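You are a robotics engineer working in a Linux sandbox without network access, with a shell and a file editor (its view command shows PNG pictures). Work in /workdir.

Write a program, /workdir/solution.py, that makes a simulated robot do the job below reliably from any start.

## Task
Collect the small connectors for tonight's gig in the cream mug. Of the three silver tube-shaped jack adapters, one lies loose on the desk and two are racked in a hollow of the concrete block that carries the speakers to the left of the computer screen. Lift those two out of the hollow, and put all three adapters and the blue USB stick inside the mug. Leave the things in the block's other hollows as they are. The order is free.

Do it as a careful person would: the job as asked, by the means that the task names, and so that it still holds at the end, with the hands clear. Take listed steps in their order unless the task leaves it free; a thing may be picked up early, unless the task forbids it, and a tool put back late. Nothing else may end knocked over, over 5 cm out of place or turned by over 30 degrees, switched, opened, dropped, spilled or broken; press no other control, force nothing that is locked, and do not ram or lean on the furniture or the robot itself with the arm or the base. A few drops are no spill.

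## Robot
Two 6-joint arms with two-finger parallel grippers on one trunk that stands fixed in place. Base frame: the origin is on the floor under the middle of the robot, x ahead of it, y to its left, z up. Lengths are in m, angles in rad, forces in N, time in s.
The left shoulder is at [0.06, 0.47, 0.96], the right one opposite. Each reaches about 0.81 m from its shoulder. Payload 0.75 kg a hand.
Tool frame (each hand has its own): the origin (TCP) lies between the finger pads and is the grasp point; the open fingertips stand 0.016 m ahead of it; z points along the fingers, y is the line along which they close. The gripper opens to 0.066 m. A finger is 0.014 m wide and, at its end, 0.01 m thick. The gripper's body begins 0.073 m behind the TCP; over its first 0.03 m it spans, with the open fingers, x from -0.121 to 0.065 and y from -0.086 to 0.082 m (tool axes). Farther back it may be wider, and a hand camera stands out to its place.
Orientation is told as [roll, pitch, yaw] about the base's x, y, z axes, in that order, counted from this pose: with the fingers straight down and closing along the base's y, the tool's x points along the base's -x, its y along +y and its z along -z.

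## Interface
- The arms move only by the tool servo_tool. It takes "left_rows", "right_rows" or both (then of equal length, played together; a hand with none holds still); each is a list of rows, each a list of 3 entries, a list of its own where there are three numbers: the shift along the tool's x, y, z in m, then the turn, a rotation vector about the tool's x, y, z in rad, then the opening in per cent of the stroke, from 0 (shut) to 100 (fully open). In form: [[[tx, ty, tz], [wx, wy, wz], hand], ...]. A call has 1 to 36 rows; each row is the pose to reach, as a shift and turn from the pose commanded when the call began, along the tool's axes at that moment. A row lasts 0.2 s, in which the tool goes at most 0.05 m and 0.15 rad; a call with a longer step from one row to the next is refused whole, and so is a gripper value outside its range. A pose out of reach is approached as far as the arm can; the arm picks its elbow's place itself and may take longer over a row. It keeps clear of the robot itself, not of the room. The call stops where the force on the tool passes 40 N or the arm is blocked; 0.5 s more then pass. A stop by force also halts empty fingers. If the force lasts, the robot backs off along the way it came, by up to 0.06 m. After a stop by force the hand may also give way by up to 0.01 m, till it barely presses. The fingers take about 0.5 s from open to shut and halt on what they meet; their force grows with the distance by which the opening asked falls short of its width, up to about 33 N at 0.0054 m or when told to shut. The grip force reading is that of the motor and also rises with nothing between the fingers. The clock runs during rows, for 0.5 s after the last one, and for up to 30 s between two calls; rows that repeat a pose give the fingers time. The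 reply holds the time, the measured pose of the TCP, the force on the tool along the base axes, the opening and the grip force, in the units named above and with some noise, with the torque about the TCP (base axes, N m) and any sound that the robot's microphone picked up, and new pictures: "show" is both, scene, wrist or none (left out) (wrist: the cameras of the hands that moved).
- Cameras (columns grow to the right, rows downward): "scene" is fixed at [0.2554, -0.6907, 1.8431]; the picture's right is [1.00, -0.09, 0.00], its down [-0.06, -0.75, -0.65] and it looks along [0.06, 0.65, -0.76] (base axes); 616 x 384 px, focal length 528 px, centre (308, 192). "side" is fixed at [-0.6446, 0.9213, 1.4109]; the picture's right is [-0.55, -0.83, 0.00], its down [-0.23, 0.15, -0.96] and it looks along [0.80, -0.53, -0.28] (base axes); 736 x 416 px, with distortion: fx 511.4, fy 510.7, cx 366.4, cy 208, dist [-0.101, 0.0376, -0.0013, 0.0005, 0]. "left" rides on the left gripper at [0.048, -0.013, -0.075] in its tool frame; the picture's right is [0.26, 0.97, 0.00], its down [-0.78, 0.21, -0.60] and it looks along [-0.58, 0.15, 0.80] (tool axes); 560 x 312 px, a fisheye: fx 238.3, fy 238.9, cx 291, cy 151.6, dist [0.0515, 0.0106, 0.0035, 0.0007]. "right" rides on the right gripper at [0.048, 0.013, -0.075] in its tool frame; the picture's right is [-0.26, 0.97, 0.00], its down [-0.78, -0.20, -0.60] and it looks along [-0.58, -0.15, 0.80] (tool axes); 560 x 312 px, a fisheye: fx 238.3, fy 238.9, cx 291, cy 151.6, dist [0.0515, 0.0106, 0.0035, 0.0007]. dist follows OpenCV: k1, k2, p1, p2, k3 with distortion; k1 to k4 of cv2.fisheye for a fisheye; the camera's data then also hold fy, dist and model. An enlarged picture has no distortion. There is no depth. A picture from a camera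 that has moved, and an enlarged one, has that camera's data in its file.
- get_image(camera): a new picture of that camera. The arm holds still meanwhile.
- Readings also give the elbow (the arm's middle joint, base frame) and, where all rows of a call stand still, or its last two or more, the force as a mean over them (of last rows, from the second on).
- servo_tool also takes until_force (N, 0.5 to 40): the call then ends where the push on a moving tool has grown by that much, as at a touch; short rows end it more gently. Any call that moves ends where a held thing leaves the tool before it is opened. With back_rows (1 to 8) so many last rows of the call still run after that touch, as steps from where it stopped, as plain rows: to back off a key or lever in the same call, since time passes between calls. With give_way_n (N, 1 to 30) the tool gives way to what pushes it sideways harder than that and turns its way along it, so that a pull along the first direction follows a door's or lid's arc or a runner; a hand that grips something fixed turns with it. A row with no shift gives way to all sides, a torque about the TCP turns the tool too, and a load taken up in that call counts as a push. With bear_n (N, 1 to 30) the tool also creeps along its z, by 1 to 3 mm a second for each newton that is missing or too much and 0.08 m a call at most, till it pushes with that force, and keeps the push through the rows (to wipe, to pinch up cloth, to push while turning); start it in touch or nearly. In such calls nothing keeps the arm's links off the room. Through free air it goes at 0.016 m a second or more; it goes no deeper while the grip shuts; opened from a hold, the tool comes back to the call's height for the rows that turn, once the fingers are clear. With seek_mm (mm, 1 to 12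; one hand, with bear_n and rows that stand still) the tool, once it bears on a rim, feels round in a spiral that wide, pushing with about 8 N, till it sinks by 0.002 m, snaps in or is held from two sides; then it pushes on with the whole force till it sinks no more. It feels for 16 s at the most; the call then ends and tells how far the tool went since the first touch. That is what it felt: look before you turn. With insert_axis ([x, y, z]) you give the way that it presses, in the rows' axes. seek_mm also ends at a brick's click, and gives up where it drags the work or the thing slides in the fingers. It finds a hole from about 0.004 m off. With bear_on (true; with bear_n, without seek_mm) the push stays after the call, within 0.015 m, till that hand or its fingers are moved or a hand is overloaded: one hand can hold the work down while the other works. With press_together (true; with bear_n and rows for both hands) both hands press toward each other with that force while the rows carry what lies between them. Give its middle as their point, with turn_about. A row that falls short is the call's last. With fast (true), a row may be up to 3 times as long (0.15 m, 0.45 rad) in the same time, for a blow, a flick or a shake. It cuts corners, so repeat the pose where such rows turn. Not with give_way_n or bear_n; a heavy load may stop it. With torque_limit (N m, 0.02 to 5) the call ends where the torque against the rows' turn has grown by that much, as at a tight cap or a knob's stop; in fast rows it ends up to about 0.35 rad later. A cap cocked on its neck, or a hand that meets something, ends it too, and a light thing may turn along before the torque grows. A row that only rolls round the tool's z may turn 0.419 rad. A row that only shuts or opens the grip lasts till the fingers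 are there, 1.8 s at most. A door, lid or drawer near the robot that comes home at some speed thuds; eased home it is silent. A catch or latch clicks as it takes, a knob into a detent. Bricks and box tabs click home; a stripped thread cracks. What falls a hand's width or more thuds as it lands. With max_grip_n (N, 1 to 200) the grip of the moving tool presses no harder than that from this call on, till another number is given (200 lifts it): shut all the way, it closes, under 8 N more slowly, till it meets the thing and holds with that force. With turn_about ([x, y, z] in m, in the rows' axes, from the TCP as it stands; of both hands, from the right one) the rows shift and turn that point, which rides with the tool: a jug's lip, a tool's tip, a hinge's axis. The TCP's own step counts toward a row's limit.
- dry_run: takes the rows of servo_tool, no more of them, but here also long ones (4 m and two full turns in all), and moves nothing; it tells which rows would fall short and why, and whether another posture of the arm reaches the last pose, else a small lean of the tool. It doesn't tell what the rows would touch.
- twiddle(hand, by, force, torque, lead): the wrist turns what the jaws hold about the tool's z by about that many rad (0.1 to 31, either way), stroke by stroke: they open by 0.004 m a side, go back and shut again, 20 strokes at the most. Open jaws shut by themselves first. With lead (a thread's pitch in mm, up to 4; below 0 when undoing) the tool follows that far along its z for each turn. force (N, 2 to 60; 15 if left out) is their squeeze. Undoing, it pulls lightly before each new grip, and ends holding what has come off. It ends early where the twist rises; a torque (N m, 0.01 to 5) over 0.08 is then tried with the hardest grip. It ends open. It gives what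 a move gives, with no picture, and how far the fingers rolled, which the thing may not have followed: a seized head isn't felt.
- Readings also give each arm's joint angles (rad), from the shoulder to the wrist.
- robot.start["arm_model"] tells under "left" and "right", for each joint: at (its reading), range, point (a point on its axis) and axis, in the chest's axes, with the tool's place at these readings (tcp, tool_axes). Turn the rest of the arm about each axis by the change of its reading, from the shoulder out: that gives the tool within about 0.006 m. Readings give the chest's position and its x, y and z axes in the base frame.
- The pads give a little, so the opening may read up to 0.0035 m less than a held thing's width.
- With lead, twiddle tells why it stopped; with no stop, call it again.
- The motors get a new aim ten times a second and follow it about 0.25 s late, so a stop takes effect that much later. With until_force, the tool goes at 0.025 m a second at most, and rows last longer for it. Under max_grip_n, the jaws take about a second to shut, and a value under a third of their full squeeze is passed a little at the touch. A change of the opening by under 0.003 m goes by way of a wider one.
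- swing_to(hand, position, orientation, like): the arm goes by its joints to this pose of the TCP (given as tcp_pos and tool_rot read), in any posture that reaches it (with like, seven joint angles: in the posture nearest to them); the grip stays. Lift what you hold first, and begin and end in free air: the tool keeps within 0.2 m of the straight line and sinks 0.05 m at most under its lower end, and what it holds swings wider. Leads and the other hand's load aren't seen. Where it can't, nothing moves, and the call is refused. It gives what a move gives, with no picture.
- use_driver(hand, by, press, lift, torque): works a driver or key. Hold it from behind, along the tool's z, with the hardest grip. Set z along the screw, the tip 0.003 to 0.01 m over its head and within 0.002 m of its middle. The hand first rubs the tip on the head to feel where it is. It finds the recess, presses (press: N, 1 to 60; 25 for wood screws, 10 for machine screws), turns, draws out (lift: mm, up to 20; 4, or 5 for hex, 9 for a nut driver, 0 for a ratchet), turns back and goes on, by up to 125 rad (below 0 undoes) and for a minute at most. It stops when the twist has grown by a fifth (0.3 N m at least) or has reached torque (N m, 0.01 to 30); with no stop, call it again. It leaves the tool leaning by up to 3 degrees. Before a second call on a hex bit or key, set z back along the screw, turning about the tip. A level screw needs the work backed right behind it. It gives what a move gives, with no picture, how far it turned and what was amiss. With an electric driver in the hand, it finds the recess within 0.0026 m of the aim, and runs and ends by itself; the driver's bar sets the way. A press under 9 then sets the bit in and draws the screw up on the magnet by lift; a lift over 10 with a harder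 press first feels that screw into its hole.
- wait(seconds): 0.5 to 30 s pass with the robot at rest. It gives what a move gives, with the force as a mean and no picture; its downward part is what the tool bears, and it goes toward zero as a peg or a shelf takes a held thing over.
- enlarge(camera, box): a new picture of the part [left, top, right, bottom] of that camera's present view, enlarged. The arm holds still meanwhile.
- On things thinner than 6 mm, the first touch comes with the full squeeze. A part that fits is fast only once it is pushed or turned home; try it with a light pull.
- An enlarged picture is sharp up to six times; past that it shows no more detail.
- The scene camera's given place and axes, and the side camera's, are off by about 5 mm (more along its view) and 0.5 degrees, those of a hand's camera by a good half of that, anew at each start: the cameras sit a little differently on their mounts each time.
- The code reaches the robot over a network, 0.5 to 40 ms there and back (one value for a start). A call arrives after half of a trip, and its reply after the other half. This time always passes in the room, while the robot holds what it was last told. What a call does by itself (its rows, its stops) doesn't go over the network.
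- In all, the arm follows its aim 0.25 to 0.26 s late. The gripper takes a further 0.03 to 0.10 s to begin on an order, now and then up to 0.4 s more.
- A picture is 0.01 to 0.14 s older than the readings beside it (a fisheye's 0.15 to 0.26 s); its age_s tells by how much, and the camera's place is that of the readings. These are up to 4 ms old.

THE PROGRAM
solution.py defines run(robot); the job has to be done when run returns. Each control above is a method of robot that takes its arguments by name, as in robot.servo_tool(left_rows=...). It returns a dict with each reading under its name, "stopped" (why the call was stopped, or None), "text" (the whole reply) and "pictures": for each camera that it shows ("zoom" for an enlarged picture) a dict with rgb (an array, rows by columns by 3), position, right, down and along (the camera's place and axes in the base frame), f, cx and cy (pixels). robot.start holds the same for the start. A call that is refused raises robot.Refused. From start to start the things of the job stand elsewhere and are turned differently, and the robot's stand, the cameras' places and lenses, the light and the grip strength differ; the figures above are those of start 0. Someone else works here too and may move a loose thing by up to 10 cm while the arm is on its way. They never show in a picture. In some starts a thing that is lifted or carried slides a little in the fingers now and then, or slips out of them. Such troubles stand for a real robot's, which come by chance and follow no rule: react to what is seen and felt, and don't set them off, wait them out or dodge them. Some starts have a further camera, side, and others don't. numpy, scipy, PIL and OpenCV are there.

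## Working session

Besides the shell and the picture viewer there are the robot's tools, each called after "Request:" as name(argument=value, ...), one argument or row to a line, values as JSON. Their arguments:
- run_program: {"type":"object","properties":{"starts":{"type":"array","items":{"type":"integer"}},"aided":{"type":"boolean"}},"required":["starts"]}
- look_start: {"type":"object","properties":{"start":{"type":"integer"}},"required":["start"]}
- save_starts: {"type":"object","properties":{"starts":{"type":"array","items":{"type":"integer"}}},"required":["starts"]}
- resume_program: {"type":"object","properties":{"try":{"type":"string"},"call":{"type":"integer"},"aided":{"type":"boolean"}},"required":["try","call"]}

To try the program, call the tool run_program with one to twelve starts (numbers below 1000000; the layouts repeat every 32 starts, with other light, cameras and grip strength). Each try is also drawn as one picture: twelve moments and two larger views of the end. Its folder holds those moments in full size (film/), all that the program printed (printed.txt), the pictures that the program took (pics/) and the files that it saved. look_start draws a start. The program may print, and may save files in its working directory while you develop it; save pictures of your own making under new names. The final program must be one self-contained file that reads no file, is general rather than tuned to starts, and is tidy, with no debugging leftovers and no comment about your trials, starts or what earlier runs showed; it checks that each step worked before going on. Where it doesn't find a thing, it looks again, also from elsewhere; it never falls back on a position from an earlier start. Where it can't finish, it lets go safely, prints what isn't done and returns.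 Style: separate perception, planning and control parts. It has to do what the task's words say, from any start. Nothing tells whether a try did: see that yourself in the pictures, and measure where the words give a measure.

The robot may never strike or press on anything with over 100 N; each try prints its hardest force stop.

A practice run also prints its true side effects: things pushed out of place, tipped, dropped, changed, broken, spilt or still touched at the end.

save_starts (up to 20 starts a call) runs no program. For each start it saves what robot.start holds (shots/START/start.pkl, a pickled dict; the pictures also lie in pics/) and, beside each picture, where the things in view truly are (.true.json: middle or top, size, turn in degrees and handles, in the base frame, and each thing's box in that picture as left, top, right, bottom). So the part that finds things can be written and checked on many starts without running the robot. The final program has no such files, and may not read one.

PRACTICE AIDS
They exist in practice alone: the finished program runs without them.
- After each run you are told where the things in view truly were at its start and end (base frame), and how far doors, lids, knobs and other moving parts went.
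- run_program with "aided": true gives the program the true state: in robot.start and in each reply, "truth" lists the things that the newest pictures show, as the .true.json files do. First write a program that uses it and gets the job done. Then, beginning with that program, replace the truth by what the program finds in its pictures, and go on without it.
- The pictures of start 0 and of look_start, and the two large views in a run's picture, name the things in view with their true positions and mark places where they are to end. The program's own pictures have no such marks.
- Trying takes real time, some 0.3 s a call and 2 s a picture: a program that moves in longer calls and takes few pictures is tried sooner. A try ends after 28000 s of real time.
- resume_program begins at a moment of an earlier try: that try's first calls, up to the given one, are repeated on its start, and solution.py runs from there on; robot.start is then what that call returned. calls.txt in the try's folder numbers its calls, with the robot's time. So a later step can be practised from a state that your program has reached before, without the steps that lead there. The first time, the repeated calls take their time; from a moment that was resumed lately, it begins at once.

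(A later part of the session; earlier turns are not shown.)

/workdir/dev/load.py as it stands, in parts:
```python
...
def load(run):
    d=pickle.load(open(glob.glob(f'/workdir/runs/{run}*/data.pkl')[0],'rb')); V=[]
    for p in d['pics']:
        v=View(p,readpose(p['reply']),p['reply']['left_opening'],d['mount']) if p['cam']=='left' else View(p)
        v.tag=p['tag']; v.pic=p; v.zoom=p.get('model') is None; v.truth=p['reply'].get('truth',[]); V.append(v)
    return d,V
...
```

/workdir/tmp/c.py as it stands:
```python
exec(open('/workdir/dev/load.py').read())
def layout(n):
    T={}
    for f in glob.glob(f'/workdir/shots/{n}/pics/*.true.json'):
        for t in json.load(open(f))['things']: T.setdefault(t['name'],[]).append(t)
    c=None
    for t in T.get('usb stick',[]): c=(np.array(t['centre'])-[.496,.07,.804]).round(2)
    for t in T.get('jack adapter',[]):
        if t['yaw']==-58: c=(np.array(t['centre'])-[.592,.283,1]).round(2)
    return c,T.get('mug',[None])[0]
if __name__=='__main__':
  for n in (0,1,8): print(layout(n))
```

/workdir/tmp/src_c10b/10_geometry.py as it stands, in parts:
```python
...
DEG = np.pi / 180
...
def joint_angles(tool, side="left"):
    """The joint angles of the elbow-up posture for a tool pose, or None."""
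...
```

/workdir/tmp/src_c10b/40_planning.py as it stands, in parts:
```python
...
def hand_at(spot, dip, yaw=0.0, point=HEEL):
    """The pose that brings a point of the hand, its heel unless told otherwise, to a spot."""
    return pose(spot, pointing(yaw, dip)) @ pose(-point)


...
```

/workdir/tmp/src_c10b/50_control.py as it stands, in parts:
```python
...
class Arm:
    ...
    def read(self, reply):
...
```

```bash
cd /workdir; cat src/60_job.py
```

```text
# =============================================================================
# The job
# =============================================================================

PARKED = pose((0.2, -0.55, 1.15), FINGERS_DOWN)
CALIBRATION_POSES = [pose((0.3, 0.55, 1.1), pointing(heading * DEG, dip * DEG))
                     for heading, dip in ((55, 28), (75, 40), (30, 60))]
SURVEY_POSES = [pose(position, pointing(heading * DEG, 25 * DEG)) for position, heading in
                (((0.33, 0.25, 1.08), 10), ((0.33, 0.45, 1.08), 15), ((0.3, 0.1, 1.1), 25), ((0.33, 0.65, 1.1), 10))]
DESK_SPOTS = (      # in the workplace's frame: ahead, left, and the side to look from
    (-0.15, -0.19, 0), (-0.17, -0.03, 0), (-0.06, -0.13, 0.5), (-0.18, -0.33, 0), (-0.06, -0.28, -0.5),
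    (-0.15, -0.19, 0.9), (-0.15, -0.19, -0.9))
HOLLOW_VIEWPOINTS = ((-0.06, 0.038, 0.03), (-0.06, -0.033, 0.03), (-0.055, 0.0, 0.02))
HOOK_STROKES = 3 * (0, 0.003, 0.0015, 0.005, -0.002)    # how far each aims from the barrel towards the middle
SIGHT_DEPTH = 0.038     # with the fingers deeper in, the camera is too close to the block
MOST_TRIES = 5


class Job:
    def __init__(self, robot):
        self.robot = robot
        self.arm = Arm(robot, "left")
        self.eyes = Eyes(robot, self.arm)
        self.room = None
        self.mug_known = False
        self.way_out = None
        self.wanted = {ADAPTER: 3, STICK: 1}
        self.strokes = list(HOOK_STROKES)

    # --- the order of work ---------------------------------------------------

    def run(self):
        preparations = self.park_other_arm, self.calibrate, self.locate_block, self.locate_mug
        if all(self.persist(step) for step in preparations):
            self.collect()
        if self.arm.held:
            self.persist(self.put_down)
        self.persist(self.stand_clear)
        missing = [f"{count} x {shape.name}" for shape, count in self.wanted.items() if count]
        print("Not seen to go into the mug: " + ", ".join(missing) if missing else "All four connectors are in the mug.")

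    def collect(self):
        """Empty the hollow and the desk; go round again for what has gone astray."""
        sources = [self.fetch_racked] + [functools.partial(self.fetch_loose, shape) for shape in self.wanted]
        for _ in range(3):
            for fetch in sources:
                for _ in range(MOST_TRIES):
                    self.persist(fetch)
                    if not self.arm.held:
                        break
                    self.persist(self.deliver if is_square(self.arm.held.shape, self.arm.opening) else self.put_down)
                    if self.arm.held:
                        return
            if not any(self.wanted.values()):
                return

    def persist(self, step):
        """Try a step until it works, and tell whether it did."""
        for _ in range(MOST_TRIES):
            try:
                step()
                return True
            except (Setback, self.robot.Refused) as setback:
                print(f"Setback: {setback}")
                with contextlib.suppress(Setback, self.robot.Refused):
                    self.back_out()
        return False

    def back_out(self):
        if self.way_out:
            self.way_out()
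            self.way_out = None

    def go(self, target):
        self.back_out()
        self.arm.travel(target, self.room)

    def grip(self, connector, frame=np.eye(4)):
        """Shut the fingers on a connector whose pose is given in that frame."""
        before = self.arm.opening
        if not self.arm.feels_something():
            self.arm.set_opening(before)
            raise Setback(f"the fingers did not get the {connector.shape.name}")
        self.arm.held = as_held(connector, inverse(frame) @ self.arm.tool, self.arm.opening)

    # --- getting ready, and ending -------------------------------------------

    def park_other_arm(self):
        Arm(self.robot, "right").travel(PARKED)

    def calibrate(self):
        for tool in CALIBRATION_POSES:
            self.arm.travel(tool)
            self.arm.set_opening(STROKE)
            self.eyes.mount = np.eye(4)
            round_tips = lattice((-0.015, 0.015), (-0.04, 0.04), (0, -0.015))
            views = [self.eyes.look(), self.eyes.look_closely(place(self.arm.tool, TIP + round_tips))]
            self.arm.set_opening(0.022)
            views.append(self.eyes.look_closely(place(self.arm.tool, TIP + 0.6 * round_tips)))
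            self.eyes.mount, merit = find_mount(views)
            if merit > 0.55:
                return
        raise Setback("the camera does not make out the fingers")

    def locate_block(self):
        for tool in SURVEY_POSES:
            self.arm.travel(tool)
            self.arm.set_opening(STROKE)
            block, merit = find_block(self.eyes.look())
            if merit > 0.6:
                self.room = Room(block)
                return
        raise Setback("the concrete block was not found")

    def put_down(self):
        """Lay what the hand holds on a free part of the desk."""
        self.back_out()
        if self.arm.held:
            hand = self.arm.hand()
            tool = plan_put_down(self.room, self.arm.tool, hand)
            self.go(stand_off(tool, hand))
            self.way_out = self.rise
            self.arm.move(backed_up_to(tool, hand, self.room.desk + 0.02), 0.1, 0.003)
            self.arm.touch_down(0.06)
            self.arm.release(self.arm.opening + 0.015)

    def stand_clear(self):
        self.go(SURVEY_POSES[0])

    # --- the hollow ----------------------------------------------------------

    def fetch_racked(self):
        """Take an adapter out of the hollow; if another lies too deep, pull that one forward with it."""
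        while self.wanted[ADAPTER]:
            near, deep = [], []
            for face in self.look_into_hollow():
                (near if plan_barrel_grasp(self.room, face) else deep).append(face)
            if not self.arm.held:
                if not near + deep:
                    return
                face = (near or deep).pop(0)
                if deep and self.strokes and face[0] < -0.75 * HOOK_OVERHANG:
                    grasp = plan_hook_grasp(self.room, face)
                else:
                    grasp = plan_barrel_grasp(self.room, face) or plan_barrel_grasp(self.room, face, 0.003, 0)
                if grasp is None:
                    print("An adapter lies too deep in the hollow for the fingers.")
                    return
                self.take_barrel(face, grasp)
                if not all(shows_face(self.eyes.wide, other) for other in near):
                    continue
            if not (deep and self.strokes):
                return
            if is_hook(self.arm.held):
                self.pull_forward(deep[0])
            else:
                self.lay_at_edge()

    def sight_block(self):
        block, merit = follow_block(self.eyes.look(), self.room.block)
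        if merit < 0.6:
            raise Setback("the block's hollows were not recognised")
        self.room.block = self.eyes.wide.block = block

    def steer(self, target, within=0.001):
        """Bring the hand to a pose in the block's frame, by eye."""
        for _ in range(3):
            self.arm.move(self.room.block @ target, 0.025)
            if place(target, HEEL)[0] > SIGHT_DEPTH:
                return
            self.sight_block()
            if np.linalg.norm(place(self.arm.tool, TIP) - place(self.room.block @ target, TIP)) < within:
                return

    def in_block_frame(self):
        return inverse(self.room.block) @ self.arm.tool

    def draw_back(self, depth=-0.05):
        """Lift the fingers a little and draw them straight back until the heel is at that depth."""
        here = self.in_block_frame()
        way = place(here, HEEL)[0] - depth
        if way > 0:
            self.arm.move(self.room.block @ shifted(here, (-min(way, 0.006), 0, 0.002)), within=0.003)
            self.arm.move(self.room.block @ shifted(here, (-way, 0, 0.005)), within=0.003)

    def leave_hollow(self):
        """Draw the hand out and to the right, so that an adapter is not carried over the recorder's buttons."""
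        here = self.in_block_frame()
        depth, aside, _ = place(here, HEEL)
        if self.arm.held and depth > -0.03:
            self.draw_back(WAY_OUT[0, 0])
            shift = min(WAY_OUT[0, 0] - depth, -0.002), WAY_OUT[0, 1] - aside, 0.005
            self.arm.move(self.room.block @ shifted(here, shift), within=0.0015)
        else:
            self.draw_back()
        self.arm.move(self.room.block @ hand_at(np.r_[WAY_OUT[1], 0.025], 20 * DEG), 0.2, 0.01)

    def look_into_hollow(self):
        """The faces of the adapters in the hollow, those nearest to the way out first."""
        if self.way_out == self.leave_hollow:
            self.draw_back()
        else:
            self.go(self.room.block @ hand_at((-0.13, 0, 0.05), 25 * DEG))
            self.sight_block()
            self.way_out = self.leave_hollow
        if not self.arm.held:
            self.arm.set_opening(STROKE)
        views = []
        for heel in HOLLOW_VIEWPOINTS:
            self.arm.move(self.room.block @ hand_at(heel, 20 * DEG), 0.1, 0.004)
            self.sight_block()
            views.append(self.eyes.look_closely(place(self.room.block, 1.15 * MOUTHS[0])))
            views[-1].block = self.room.block
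        faces = [face for merit, face in find_barrel_faces(views) if merit > 0.42]
        return sorted(faces, key=lambda face: face[0] + face[1] / 2)

    def enter(self, target, lead, face):
        """Steer along the hollow to just above a pose, halting with the leading point before the mouth and a deep face.

        The way begins a little nearer to the middle, away from the mouth's edge.
        """
        above, (depth, aside, _) = raised(target, self.arm.hand()), place(target, lead)
        self.steer(shifted(above, (min(face[0], 0) - 0.012 - depth, np.clip(-aside, -0.003, 0.003), 0)), 0.002)
        if face[0] > 0.018:
            self.steer(shifted(above, (face[0] - 0.008 - depth) * X), 0.002)
        self.steer(above, 0.002)

    def take_barrel(self, face, grasp):
        self.arm.set_opening(grasp.opening)
        self.enter(grasp.tool, HEEL, face)
        self.arm.press(self.room.block @ shifted(grasp.tool, -AMPLE_GAP * Z))
        self.grip(Connector(ADAPTER, pose(np.r_[face[:2], AXIS_HEIGHT])), self.room.block)

    def lay_at_edge(self):
        """Lay the held adapter in the mouth with its barrel overhanging, to be taken again from below."""
        down = pose((-HOOK_OVERHANG, 0, AXIS_HEIGHT)) @ inverse(self.arm.held.pose)
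        self.arm.move(self.room.block @ shifted(self.in_block_frame(), 0.003 * Z), within=0.002)
        self.steer(shifted(down, 0.003 * Z))
        self.arm.press(self.room.block @ shifted(down, -0.001 * Z))
        self.arm.release(0.022)

    def pull_forward(self, face):
        """Hook the held adapter's pin behind the barrel with this face, and pull."""
        held, stroke = self.arm.held, None
        while self.strokes and not stroke:
            stroke = plan_hook_stroke(self.room, held, self.arm.opening, face, self.strokes.pop(0))
        if stroke:
            over, down, drawn = stroke
            self.arm.move(self.room.block @ shifted(self.in_block_frame(), 0.006 * Z), within=0.003)
            self.enter(over, held.at(ADAPTER.length), face)
            self.arm.press(self.room.block @ down)
            self.arm.press(self.room.block @ drawn, 0.025)
            self.arm.move(self.room.block @ shifted(drawn, (0.002, 0, HOOK_OVER + 0.002)), within=0.002)

    # --- the desk ------------------------------------------------------------

    def desk_views(self, spots):
        """Look at these spots of the desk one after the other: yields the spot and the picture."""
        for ahead, left, side in spots:
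            spot = self.room.spot(ahead, left)
            tool = plan_view(self.room, spot, side)
            if tool is not None:
                self.go(tool)
                if not self.arm.held:
                    self.arm.set_opening(STROKE)
                yield spot, self.eyes.look()

    def search(self, shape):
        """A connector of this shape on the desk, or None. One look will do if none is missing."""
        self.locate_mug()
        for spot, view in self.desk_views(DESK_SPOTS if self.wanted[shape] else DESK_SPOTS[:1]):
            self.note_mug(view)
            for merit, guess in find_connectors(view, shape, spot, 0.16, 0.0015, count=4):
                if merit > 0.3 and self.room.on_desk(guess.points()) and self.room.in_sight(view.camera[:3, 3], guess.middle()):
                    zoom = self.eyes.look_closely(guess.middle() + circle(0.06))
                    merit, found = find_connectors(zoom, shape, guess.middle() - shape.height / 2 * Z, 0.012, 0.001)[0]
                    if merit > 0.45:
                        return with_plug(zoom, found) if shape.blue else found
        return None

    def sight_connector(self, view, connector, desk, reach):
        """The connector as this picture shows it, lying on a desk at that level."""
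        middle, camera = connector.middle(), view.camera[:3, 3]
        level = desk + connector.shape.height / 2
        around = camera + (middle - camera) * (level - camera[2]) / (middle[2] - camera[2])
        merit, found = find_again(view, connector.shape, np.r_[around[:2], desk], reach, heading_of(connector.pose[:3, 0]))
        if merit < 0.3:
            raise Setback(f"the {connector.shape.name} is not where it was")
        return found

    def fetch_loose(self, shape):
        connector = None if self.arm.held else self.search(shape)
        if connector:
            self.pick_up(*self.line_up(connector))

    def line_up(self, connector):
        """Bring the hand over a connector, in a way that leaves it room: gives the connector and the grasp."""
        for last in (False, False, True):
            self.locate_mug()
            grasp, before = plan_desk_grasp(self.room, connector), connector.middle()
            hand = hand_points(grasp.opening)
            self.go(stand_off(connector.pose @ grasp.tool, hand))
            view = self.eyes.look()
            connector = self.sight_connector(view, connector, connector.ground(), 0.035)
            drift = connector.middle() - before
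            if not self.note_mug(view) and np.linalg.norm(drift) < 0.015:    # an error of the readings shifts both
                self.room.mug = shifted(self.room.mug, drift)
            gap = approach_gap(self.room, connector.pose @ grasp.tool, hand)
            if gap > 0 if last else gap > min(grasp.gap - 0.002, 0.006) and self.mug_known:
                return connector, grasp
        raise Setback(f"the hand has no room at the {connector.shape.name}")

    def pick_up(self, connector, grasp):
        """Steer the fingers down round a connector, without turning the hand, and shut them."""
        shape, desk, hand = connector.shape, connector.ground(), hand_points(grasp.opening)
        axes, tip = (connector.pose @ grasp.tool)[:3, :3], place(grasp.tool, TIP)

        def above(level):
            return backed_up_to(pose(place(connector.pose, tip), axes) @ pose(-TIP), hand, level)

        self.arm.set_opening(grasp.opening)
        self.way_out = self.rise
        for height in (0.06, 0.025):
            self.arm.move(above(desk + height), 0.08, 0.002)
            connector = self.sight_connector(self.eyes.look(), connector, desk, 0.015)
        level = desk + 0.014
        for tolerance in (0.004, 0.005, 0.007):
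            self.arm.move(above(level), within=0.001)
            desk = self.arm.touch_down(0.05)
            connector = self.sight_connector(self.eyes.look(), connector, desk, 0.012)
            miss = place(inverse(connector.pose), place(self.arm.tool, TIP)) - tip
            if np.abs(miss[:2]).max() < tolerance:
                break
            level = desk + 0.005
            self.arm.move(backed_up_to(self.arm.tool, hand, level), within=0.003)
        else:
            raise Setback(f"the fingers did not get round the {shape.name}")
        lean = abs(self.arm.tool[2, 1])
        if lean * grasp.opening > 0.005:    # the lower finger of a leaning hand leaves the desk as it closes
            self.arm.set_opening((grasp.opening + shape.width) / 2)
        self.arm.press(shifted(self.arm.tool, -(0.001 + lean * (grasp.opening - shape.width)) * Z))
        self.grip(connector)

    def rise(self):
        """Draw back along the fingers to the height for travel."""
        self.arm.move(backed_up_to(self.arm.tool, self.arm.hand(), self.room.desk + TRAVEL_HEIGHT), 0.1, 0.005)

    # --- the mug -------------------------------------------------------------

    def locate_mug(self):
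        """Find the mug and its handle, unless they are known."""
        if self.mug_known:
            return
        for spot, view in self.desk_views(DESK_SPOTS):
            mug, merit = find_mug(view, spot, 0.2, 0.04)
            if merit > 0.2:
                foot = np.r_[mug[:2, 3], spot[2]]
                tool = plan_view(self.room, foot + 0.04 * Z)
                if tool is not None:
                    self.go(tool)
                    view = self.eyes.look()
                    mug, merit = find_mug(view, foot, 0.12, 0.04)
            if merit > 0.45:
                self.room.mug, self.mug_known = with_handle(view, mug), True
                return
        raise Setback("the mug was not found")

    def note_mug(self, view, reach=0.13):
        """Follow the mug if the picture shows it, and tell whether it does. Moved far, it may have turned too."""
        mug, merit = find_mug(view, self.room.mug[:3, 3], reach)
        if merit > 0.42:
            shift = mug[:3, 3] - self.room.mug[:3, 3]
            self.room.mug = shifted(self.room.mug, shift)
            self.mug_known &= np.linalg.norm(shift[:2]) < 0.04
        return merit > 0.42

    def sight_mug(self, reach):
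        if not (self.note_mug(self.eyes.look(), reach) and self.mug_known):
            self.mug_known = False
            raise Setback("the mug is not where it was")

    def deliver(self):
        """Lower the held connector into the mug and let it go there."""
        self.back_out()
        held = self.arm.held
        if not held:
            return
        self.locate_mug()
        opening = max(self.arm.opening, held.shape.width) + RELEASE_PLAY
        hand = np.vstack([hand_points(opening), held.points()])
        entry = plan_release(self.room, hand, held, self.arm.joints)
        self.go(release_way(self.room.mug, entry, hand)[0])
        self.sight_mug(0.13)
        self.way_out = self.rise
        self.arm.move(release_way(self.room.mug, entry, hand)[1], 0.08, 0.002)
        self.sight_mug(0.02)
        _, over, inside = release_way(self.room.mug, entry, hand)
        self.arm.move(over, within=0.001)
        self.way_out = functools.partial(self.arm.move, shifted(over, 0.02 * Z), 0.1, 0.005)
        self.arm.move(inside, within=0.002)
        load = place(inverse(self.room.mug) @ self.arm.tool, held.middle())
        if load[2] > MUG_HEIGHT or np.linalg.norm(load[:2]) > MUG_ROOM:
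            raise Setback(f"the {held.shape.name} did not get into the mug")
        self.arm.release(opening)
        self.back_out()
        if self.arm.feels_something():
            self.arm.held = held
            raise Setback(f"the {held.shape.name} is still in the fingers")
        self.wanted[held.shape] = max(self.wanted[held.shape] - 1, 0)
        print(f"A {held.shape.name} is in the mug.")


def run(robot):
    Job(robot).run()
```

```bash
cd /workdir; ls runs | tail -8; ls runs/047*/ runs/047*/pics | head -30; cat dev/mklab.py; cat dev/tr.py; cat tmp/ed.py; cat tmp/lab.py; ls shots | wc -l
```

```text
045_start230
045_start232
045_start233
045_start241
045_start257
045_start289
046_start0
047_start0
runs/047_start0/:
calls.txt
film
film.png
pics
printed.txt
solution.py
z.png

runs/047_start0/pics:
000_left.json
000_left.png
000_right.json
000_right.png
000_scene.json
000_scene.png
000_side.json
000_side.png
004_right.json
004_right.png
006_right.json
006_right.png
010_right.json
010_right.png
# mklab.py RUN PIC script.py : builds solution.py that restores the state of that picture and runs lab(job)
import sys,os
exec(open('/workdir/dev/tr.py').read())
R=Run(sys.argv[1]); p=R.pics[int(sys.argv[2])]
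L=lambda a:None if a is None else np.round(a,6).tolist()
s=f'''
def run(robot):
    global SPY,JOB
    SPY=Spy(robot); JOB=job=Job(SPY)
    job.eyes.mount=np.array({L(p['mount'])}); job.room=Room(np.array({L(p['block'])}))
    mug={L(p['mug'])}
    if mug: job.room.mug=np.array(mug); job.mug_known=True
    held={(bool(p['held'][0]),L(p['held'][1])) if p['held'] else None}
    if held: job.arm.held=Connector(STICK if held[0] else ADAPTER,np.array(held[1])); job.arm.grip=0.0
    try: lab(job)
    finally:
        open('trace.txt','w').write('\\n'.join(LOG)+'\\n'); pickle.dump(dict(pics=SPY.pics,log=SPY.log),open('data.pkl','wb'))
'''
open('/workdir/tmp/labrun.py','w').write(s)
os.system(f'/workdir/mk.sh dev/trace.py {sys.argv[3]} tmp/labrun.py')
print('picture was call',p['call'],R.dir)
exec(open('/workdir/dev/load.py').read())
class Run:
    def __init__(s,run):
        s.dir=sorted(glob.glob(f'/workdir/runs/{run}*'))[0]; d=pickle.load(open(s.dir+'/data.pkl','rb')); s.pics=d['pics']; s.log=d['log']
    def __getitem__(s,i):
        p=s.pics[i]; h=p['held'] and Connector(STICK if p['held'][0] else ADAPTER,p['held'][1])
        v=View(dict(p,rgb=cv2.imdecode(p['rgb'],1)),p['hand'],p['opening'],p['mount'],h); v.p=p; v.block=p['block']; v.mug=p['mug']; return v
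    def calls(s,a,b,frame=np.eye(4),point=HEEL,near=None):
        for i in range(a,b+1):
            n,r=s.log[i-1]
            if 'left_tcp_pos' not in r: continue
            T=inverse(frame)@readpose(r)
            print(i,n[:5],'t%.1f'%r['time'],(place(T,point)*1e3).round(1),'dip %.1f'%(np.arcsin(-T[2,2])/DEG),'F',np.round(r['left_force']),'op %.1f g %.0f'%(r['left_opening']*1e3,r['left_gripper_force']))
def hd(T):
    z=T[:3,2]; y=T[:3,1]; h=heading_of(np.cross(y,Z)); f=np.array([np.cos(h),np.sin(h),0])
    return 'h%.0f d%.0f l%.0f'%(h/DEG,np.arctan2(-z[2],z@f)/DEG,np.arcsin(y[2])/DEG)
def sub(f,a,b):
    s=open(f).read(); assert s.count(a)==1,(f,a,s.count(a)); open(f,'w').write(s.replace(a,b))
J='src/60_job.py'; P='src/40_planning.py'; C='src/50_control.py'; D='src/30_desk.py'; G='src/10_geometry.py'; B='src/25_block.py'; V='src/20_camera.py'; T='dev/trace.py'

def run(robot):
    arm=Arm(robot,"right"); ims=[]
    for p,h,d in (((0.52,-0.26,1.10),20,70),((0.55,-0.12,1.08),35,65),((0.53,-0.4,1.08),0,70)):
        arm.travel(pose(p,pointing(h*DEG,d*DEG)))
        r=robot.servo_tool(right_rows=[[[0,0,0],[0,0,0],100]],show="wrist")
        ims.append(np.asarray(r['pictures']['right']['rgb'])[::-1,::-1,::-1])
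        print([(t['name'],t.get('centre'),t.get('size')) for t in r['truth'] if t['name'] not in('jack adapter','mug','usb stick') and ' key' not in t['name']])
    cv2.imwrite('z.png',np.hstack(ims))
32
```

View /workdir/runs/047_start0/z.png

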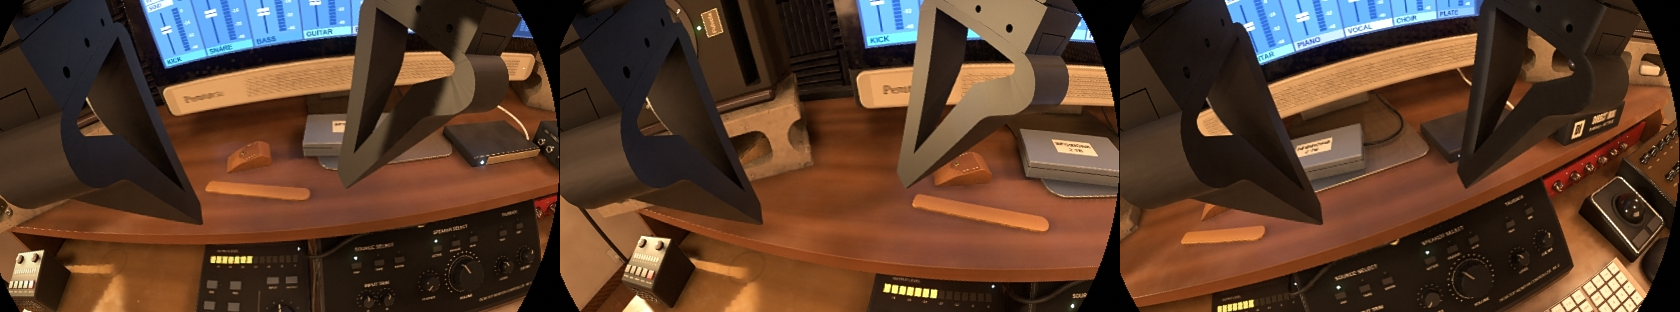

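```bash
cd /workdir; cat dev/load.py; cat > tmp/s.py <<'E'
import json,glob
for n in range(32):
    s=None
    for f in glob.glob(f'shots/{n}/**/*.true.json',recursive=True):
        d=json.load(open(f)); d=d if isinstance(d,list) else d.get('things',d)
        for t in d:
            if 'shim' in t['name']: s=t
    if n==0: print(s)
    print(n,s and (s.get('centre'),s.get('yaw')))
E
python3 tmp/s.py; cat runs/047_start0/printed.txt | head -5 | cut -c1-1500
```

```text
import glob,pickle,sys,time,json
sys.path.insert(0,'/workdir/dev'); from sheet import sheet
for _f in sorted(glob.glob('/workdir/src/*.py')): exec(compile(open(_f).read(),_f,'exec'))
np.set_printoptions(precision=4,suppress=True,linewidth=170)
def oldview(p,mount=np.eye(4)): return View(p,pose(p['tcp'],p['R']),p['open'],mount)
def readpose(r,side='left'): return pose(r[side+'_tcp_pos'],Rotation.from_euler('xyz',r[side+'_tool_rot']).as_matrix()@FINGERS_DOWN)
def six(T): return np.r_[T[:3,3]*1e3,turn_vector(T[:3,:3])/DEG].round(1)
def draw(v,curves,k=2,col=(0,255,0),im=None,gamma=1,r=1):
    if im is None: im=cv2.resize((255*(v.rgb/255)**gamma).astype(np.uint8),None,fx=k,fy=k,interpolation=cv2.INTER_CUBIC)
    for u in np.vstack(curves):
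        if np.all(abs(u)<1e4): cv2.circle(im,tuple(np.round((u+.5)*k-.5).astype(int).tolist()),r,col,-1)
    return im
def load(run):
    d=pickle.load(open(glob.glob(f'/workdir/runs/{run}*/data.pkl')[0],'rb')); V=[]
    for p in d['pics']:
        v=View(p,readpose(p['reply']),p['reply']['left_opening'],d['mount']) if p['cam']=='left' else View(p)
        v.tag=p['tag']; v.pic=p; v.zoom=p.get('model') is None; v.truth=p['reply'].get('truth',[]); V.append(v)
    return d,V
def img(v): return v.rgb.astype(np.uint8)
def trueblock(c): return level_pose(np.array([.743,.219,.994])+c+turn(28*DEG*Z)@[-.13,.1069,0],28*DEG)
def truefaces(truth,B0):
    o=[]
    for t in truth:
        if t['name']=='jack adapter' and t['centre'][2]>.95:
            a=np.radians(t['yaw']+90); o.append(np.r_[place(inverse(B0),np.array(t['centre'])-.024*np.array([np.cos(a),np.sin(a),0]))[:2]*1e3,t['yaw']+62].round(1))
    return o
None
0 None
1 None
2 None
3 None
4 None
5 None
6 None
7 None
8 None
9 None
10 None
11 None
12 None
13 None
14 None
15 None
16 None
17 None
18 None
19 None
20 None
21 None
22 None
23 None
24 None
25 None
26 None
27 None
28 None
29 None
30 None
31 None
[('wooden shim', [0.645, -0.215, 0.973], [0.13, 0.018, 0.003]), ('controller daw button', [0.581, -0.327, 0.893], None), ('leather pick pouch', [0.705, -0.202, 0.982], [0.036, 0.062, 0.019]), ('controller tape button', [0.581, -0.355, 0.893], None), ('controller trim a knob', [0.544, -0.336, 0.869], None), ('controller synth button', [0.581, -0.381, 0.893], None), ('grey backup drive', [0.725, -0.345, 0.986], [0.126, 0.08, 0.021]), ('controller trim b knob', [0.543, -0.36, 0.869], None), ('interface level dial', [0.538, -0.231, 0.846], None), ('interface output button', [0.591, -0.245, 0.85], None), ('interface input button',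 [0.591, -0.219, 0.85], None)]
[('wooden shim', [0.645, -0.215, 0.973], [0.13, 0.018, 0.003]), ('leather pick pouch', [0.705, -0.202, 0.982], [0.036, 0.062, 0.019]), ('interface 48v button', [0.586, -0.13, 0.848], None), ('interface pad button', [0.585, -0.166, 0.848], None), ('interface cut button', [0.556, -0.129, 0.842], None), ('interface phase button', [0.555, -0.165, 0.842], None), ('interface link button', [0.525, -0.129, 0.836], None), ('interface mute button', [0.525, -0.164, 0.836], None), ('interface input button', [0.591, -0.219, 0.85], None), ('wooden wedge', [0.701, 0.069, 1.006], [0.012, 0.062, 0.025]), ('interface level dial', [0.538, -0.231, 0.846], None)]
[('controller active button', [0.584, -0.433, 0.896], None), ('controller synth button', [0.581, -0.381, 0.893], None), ('controller tape button', [0.581, -0.355, 0.893], None), ('controller passive button', [0.585, -0.461, 0.897], None), ('controller phones knob', [0.55, -0.419, 0.875], None), ('controller daw button', [0.581, -0.327, 0.893], None), ('controller mute button', [0.585, -0.489, 0.897], None), ('controller volume knob', [0.547, -0.471, 0.877], None), ('controller trim b knob', [0.543, -0.36, 0.869], None), ('controller trim a knob', [0.544, -0.336, 0.869], None), ('grey backup drive', [0.725, -0.345, 0.986], [0.126, 0.08, 0.021])]
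```

```bash
cd /workdir; sed -n 1,25p tmp/d.py; cat > tmp/s.py <<'E'
exec(open('dev/load.py').read())
offs={}
for n in range(32):
    for f in glob.glob(f'shots/{n}/**/*.true.json',recursive=True):
        d=json.load(open(f)); d=d if isinstance(d,list) else d.get('things',d)
        for t in d:
            if t['name']=='jack adapter' and t['centre'][2]>.95: offs.setdefault(n,[]).append(t['centre'])
for n in sorted(offs): print(n,np.mean(offs[n],0).round(3),end=' | ')
E
python3 tmp/s.py
```

```text
exec(open('/workdir/tmp/c.py').read().split("if __name__")[0])
def hd(T):
    z=T[:3,2]; x=T[:3,0]; y=T[:3,1]; h=heading_of(np.cross(y,Z)); f=np.array([np.cos(h),np.sin(h),0])
    return 'h%4.0f d%3.0f l%3.0f'%(h/DEG,np.arctan2(-z[2],z@f)/DEG,np.arcsin(y[2])/DEG)
def scene(n):
    c,m=layout(n); R=Room(trueblock(c)); a=m['yaw']*DEG
    R.mug=level_pose(np.r_[np.array(m['centre'][:2])-.019*np.array([np.cos(a),np.sin(a)]),.8],a); return c,R
if __name__=='__main__':
  for n in map(int,sys.argv[1:]):
    c,R=scene(n); out=[]; t=time.time()
    for sh,p in ((ADAPTER,[.424-.024,.13,.8057]),(STICK,[.496-.026,.07,.8045])):
        k=Connector(sh,pose(c+p))
        try:
            g=plan_desk_grasp(R,k); T=k.pose@g.tool; hand=hand_points(g.opening); S=backed_up_to(T,hand,.925)
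            gap=min(R.near_clearance(cloud_at(s,hand)) for s in straight_line(S,T,.02,first=True))
            held=as_held(k,T,.012); hand=np.vstack([hand_points(sh.width+RELEASE_PLAY),held.points()]); e=plan_release(R,hand,held,joint_angles(S)); w=release_way(R.mug,e,hand)
            r=plan_route(R,joint_angles(S),joint_angles(w[0]),hand); tips=np.array([place(tool_pose(j),TIP) for j in r])
            out.append('%s o%2.0f gap%3.0f > %s z%2.0f n%2d x%3.0f|'%(hd(T),g.opening*1e3,gap*1e3,hd(e),place(e,held.middle())[2]*1e3,len(r),(tips[:,0].min()-.295-c[0])*1e3))
        except Setback as s: out.append(str(s))
    try:
        f=np.array([.003,.019,.006]); g=plan_barrel_grasp(R,f,.006); held=as_held(Connector(ADAPTER,pose(f)),g.tool,.012)
        e=plan_release(R,np.vstack([hand_points(.0175),held.points()]),held,joint_angles(R.block@hand_at([-.1,0,.02],.3)))
        out.append('%s > %s z%2.0f'%(hd(g.tool),hd(e),place(e,held.middle())[2]*1e3))
        out.append(hd(plan_hook_grasp(R,[-.006,0,.006]).tool))
    except Setback as s: out.append(str(s))
0 [0.603 0.266 1.   ] | 1 [0.703 0.266 1.   ] | 2 [0.653 0.316 1.   ] | 3 [0.653 0.266 1.   ] | 4 [0.653 0.266 1.   ] | 5 [0.603 0.316 1.   ] | 6 [0.703 0.266 1.   ] | 7 [0.653 0.266 1.   ] | 8 [0.603 0.217 1.   ] | 9 [0.703 0.316 1.   ] | 10 [0.653 0.266 1.   ] | 11 [0.603 0.266 1.   ] | 12 [0.703 0.266 1.   ] | 13 [0.653 0.266 1.   ] | 14 [0.653 0.266 1.   ] | 15 [0.653 0.266 1.   ] | 16 [0.703 0.616 1.   ] | 17 [0.653 0.266 1.   ] | 18 [0.653 0.316 1.   ] | 19 [0.653 0.266 1.   ] | 20 [0.753 0.367 1.   ] | 21 [0.603 0.266 1.   ] | 22 [0.703 0.316 1.   ] | 23 [0.653 0.266 1.   ] | 24 [0.603 0.217 1.   ] | 25 [0.703 0.266 1.   ] | 26 [0.603 0.266 1.   ] | 27 [0.653 0.316 1.   ] | 28 [0.653 0.266 1.   ] | 29 [0.653 0.266 1.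   ] | 30 [0.603 0.266 1.   ] | 31 [0.653 0.367 1.   ] | 
```

```bash
cd /workdir; cat > tmp/s.py <<'E'
exec(open('dev/load.py').read())
for dx,dy in ((0,0),(0,-.05),(.05,0),(.05,.1),(.1,0),(.1,.05),(.15,.1),(.1,.35)):
    print(dx,dy)
    ax=np.array([np.cos(79*DEG),np.sin(79*DEG),0]); end=np.array([.645+dx,-.215+dy,.9715])-.055*ax
    for dip in (40,50):
        o=[]
        for h in range(20,90,10):
            T=hand_at(end,dip*DEG,h*DEG); j=joint_angles(T,'right')
            o.append('h%d:%s'%(h,'  - ' if j is None else '%.2f'%j[2]))
        print('  dip',dip,' '.join(o))
E
python3 tmp/s.py
```

```text
0 0
  dip 40 h20:1.54 h30:1.52 h40:1.47 h50:1.38 h60:1.26 h70:1.10 h80:0.89
  dip 50 h20:1.34 h30:1.33 h40:1.28 h50:1.20 h60:1.09 h70:0.94 h80:0.73
0 -0.05
  dip 40 h20:1.61 h30:1.57 h40:1.51 h50:1.41 h60:1.29 h70:1.12 h80:0.90
  dip 50 h20:1.42 h30:1.39 h40:1.34 h50:1.25 h60:1.13 h70:0.98 h80:0.77
0.05 0
  dip 40 h20:1.28 h30:1.25 h40:1.18 h50:1.07 h60:0.89 h70:0.62 h80:  - 
  dip 50 h20:1.03 h30:1.01 h40:0.94 h50:0.82 h60:0.61 h70:  -  h80:  - 
0.05 0.1
  dip 40 h20:1.02 h30:1.02 h40:0.97 h50:0.87 h60:0.67 h70:  -  h80:  - 
  dip 50 h20:0.66 h30:0.67 h40:0.60 h50:0.41 h60:  -  h70:  -  h80:  - 
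0.1 0
  dip 40 h20:0.93 h30:0.88 h40:0.77 h50:0.54 h60:  -  h70:  -  h80:  - 
  dip 50 h20:0.50 h30:0.39 h40:  -  h50:  -  h60:  -  h70:  -  h80:  - 
0.1 0.05
  dip 40 h20:0.78 h30:0.75 h40:0.63 h50:0.25 h60:  -  h70:  -  h80:  - 
  dip 50 h20:  -  h30:  -  h40:  -  h50:  -  h60:  -  h70:  -  h80:  - 
0.15 0.1
  dip 40 h20:  -  h30:  -  h40:  -  h50:  -  h60:  -  h70:  -  h80:  - 
  dip 50 h20:  -  h30:  -  h40:  -  h50:  -  h60:  -  h70:  -  h80:  - 
0.1 0.35
  dip 40 h20:  -  h30:  -  h40:  -  h50:  -  h60:  -  h70:  -  h80:  - 
  dip 50 h20:  -  h30:  -  h40:  -  h50:  -  h60:  -  h70:  -  h80:  - 
```

View /workdir/runs/047_start0/pics/000_side.png

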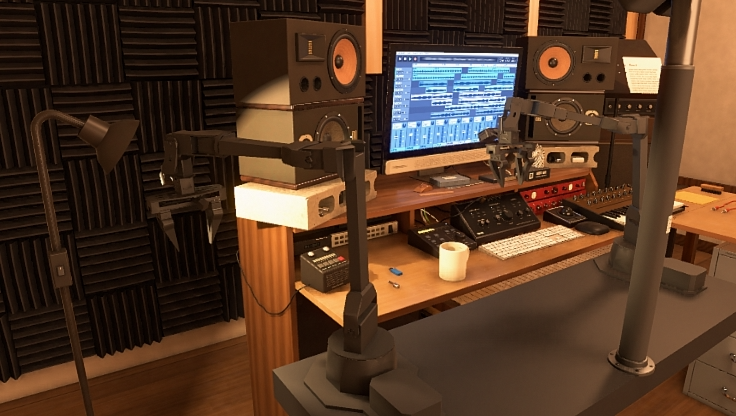

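```bash
cd /workdir; cat dev/sheet.py; cat dev/t.sh; cat dev/events.py | head -30; dev/t.sh 045_start226 0 24 170
```

```text
import pickle,cv2,numpy as np,sys
def sheet(ims,out='tmp/z.png',cols=3,size=(616,384),gamma=1.0,tags=None):
    o=[]
    for k,i in enumerate(ims):
        s=min(size[0]/i.shape[1],size[1]/i.shape[0]); j=cv2.resize(i,None,fx=s,fy=s,interpolation=cv2.INTER_CUBIC if s>1 else cv2.INTER_AREA)
        c=np.zeros((size[1],size[0],3),np.uint8); j=j[:size[1],:size[0]]; c[:j.shape[0],:j.shape[1]]=(255*(j/255.)**gamma).astype(np.uint8)
        if tags: cv2.putText(c,str(tags[k]),(3,14),0,.5,(0,255,0),1)
        o.append(c)
    while len(o)%cols: o.append(o[0]*0)
    cv2.imwrite(out,np.vstack([np.hstack(o[i:i+cols]) for i in range(0,len(o),cols)])[:,:,::-1])
if __name__=='__main__':
    d=pickle.load(open(sys.argv[1]+'/data.pkl','rb')); P=d['pics']
    if len(sys.argv)>2: P=[P[i] for i in eval(sys.argv[2])]
    sheet([p['rgb'] for p in P],tags=[p['tag'] for p in P],gamma=.85)
#!/bin/sh
# t.sh RUN_START from to: trace lines, shortened
sed -e 's/STOP stopped in \(row [0-9]*\).*limit at \([0-9]*\) N.*/STOP \1 \2N/' -e "s/Setback('stopped in.*/stop/" -e 's/array(//g; s/np.float64//g; s/  */ /g; s/\[ /[/g' $(ls -d /workdir/runs/$1 /workdir/runs/$1* 2>/dev/null | head -1)/trace.txt | awk -v a=${2:-0} -v b=${3:-99999} '$1>=a && $1<=b' | cut -c1-${4:-150}
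"""events.py RUN...: moves of the things while not held, setbacks, max true state at the end"""
import sys,glob,pickle,numpy as np,re
for pat in sys.argv[1:]:
  for d in sorted(glob.glob('/workdir/runs/'+pat+'*')):
    try: log=pickle.load(open(d+'/data.pkl','rb'))['log']
    except Exception as e: print(d,e); continue
    tr=open(d+'/trace.txt').read().split('\n'); ev=[]; prev=None
    for i,(n,r) in enumerate(log):
        if 'truth' not in r: continue
        now=[(t['name'][0],np.array(t['centre'])) for t in r['truth']]
        if prev:
            for k,c in now:
                old=[p for q,p in prev if q==k]
                gone=[p for p in old if not any(q==k and np.linalg.norm(p-x)<.004 for q,x in now)]
                if old and min(np.linalg.norm(c-p) for p in old)>.006 and gone:
                    p=min(gone,key=lambda p:np.linalg.norm(c-p))
                    if abs(c[2]-p[2])<.003 and (c[2]<.808 or k=='m' or abs(c[2]-1)<.001): ev.append('%d:%s%s>%s'%(i+1,k,(p*1e3).astype(int)[:2],((c-p)*1e3).round().astype(int)[:2]))
        prev=now if not prev else now+[(q,p) for q,p in prev if q!='j' and not any(q==k for k,_ in now)]
    mug=[c for k,c in prev if k=='m'][0]
    last=[r['truth'] for n,r in log if 'truth' in r and sum(t['name']!='mug' for t in r['truth'])==4]
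    ok=last and ''.join(t['name'][0] if np.linalg.norm(np.array(t['centre'])[:2]-mug[:2])<.05 and .809<t['centre'][2]<.9 else '!' for t in last[-1] if t['name']!='mug')
    print(d.split('/')[-1],'in:',ok,'moves:',*ev,'|',*[re.sub(r"EXC in (\w+) Setback\('(the )?",'',l)[:45] for l in tr if 'EXC' in l or 'STOP' in l or 'SOUND' in l])
4 calibrate
11 find_mount p2 ([1.6, 0.4, -1.1, 0.2, 0.2, -0.3]), (0.91)) 1.5s
11 locate_block
14 find_block p3 ([636.3, 304.1, 1003.3, 1. , -1.4, 27.4]), (0.97)) 6.2s
18 find_mug p4 ([410.5, 71.6, 800.2]), 0.74) 1.9s
20 find_mug p5 ([410.7, 72.2, 803.2]), 0.81) 0.8s
20 with_handle p5 24 0.0s
20 fetch_racked
20 look_into_hollow
```

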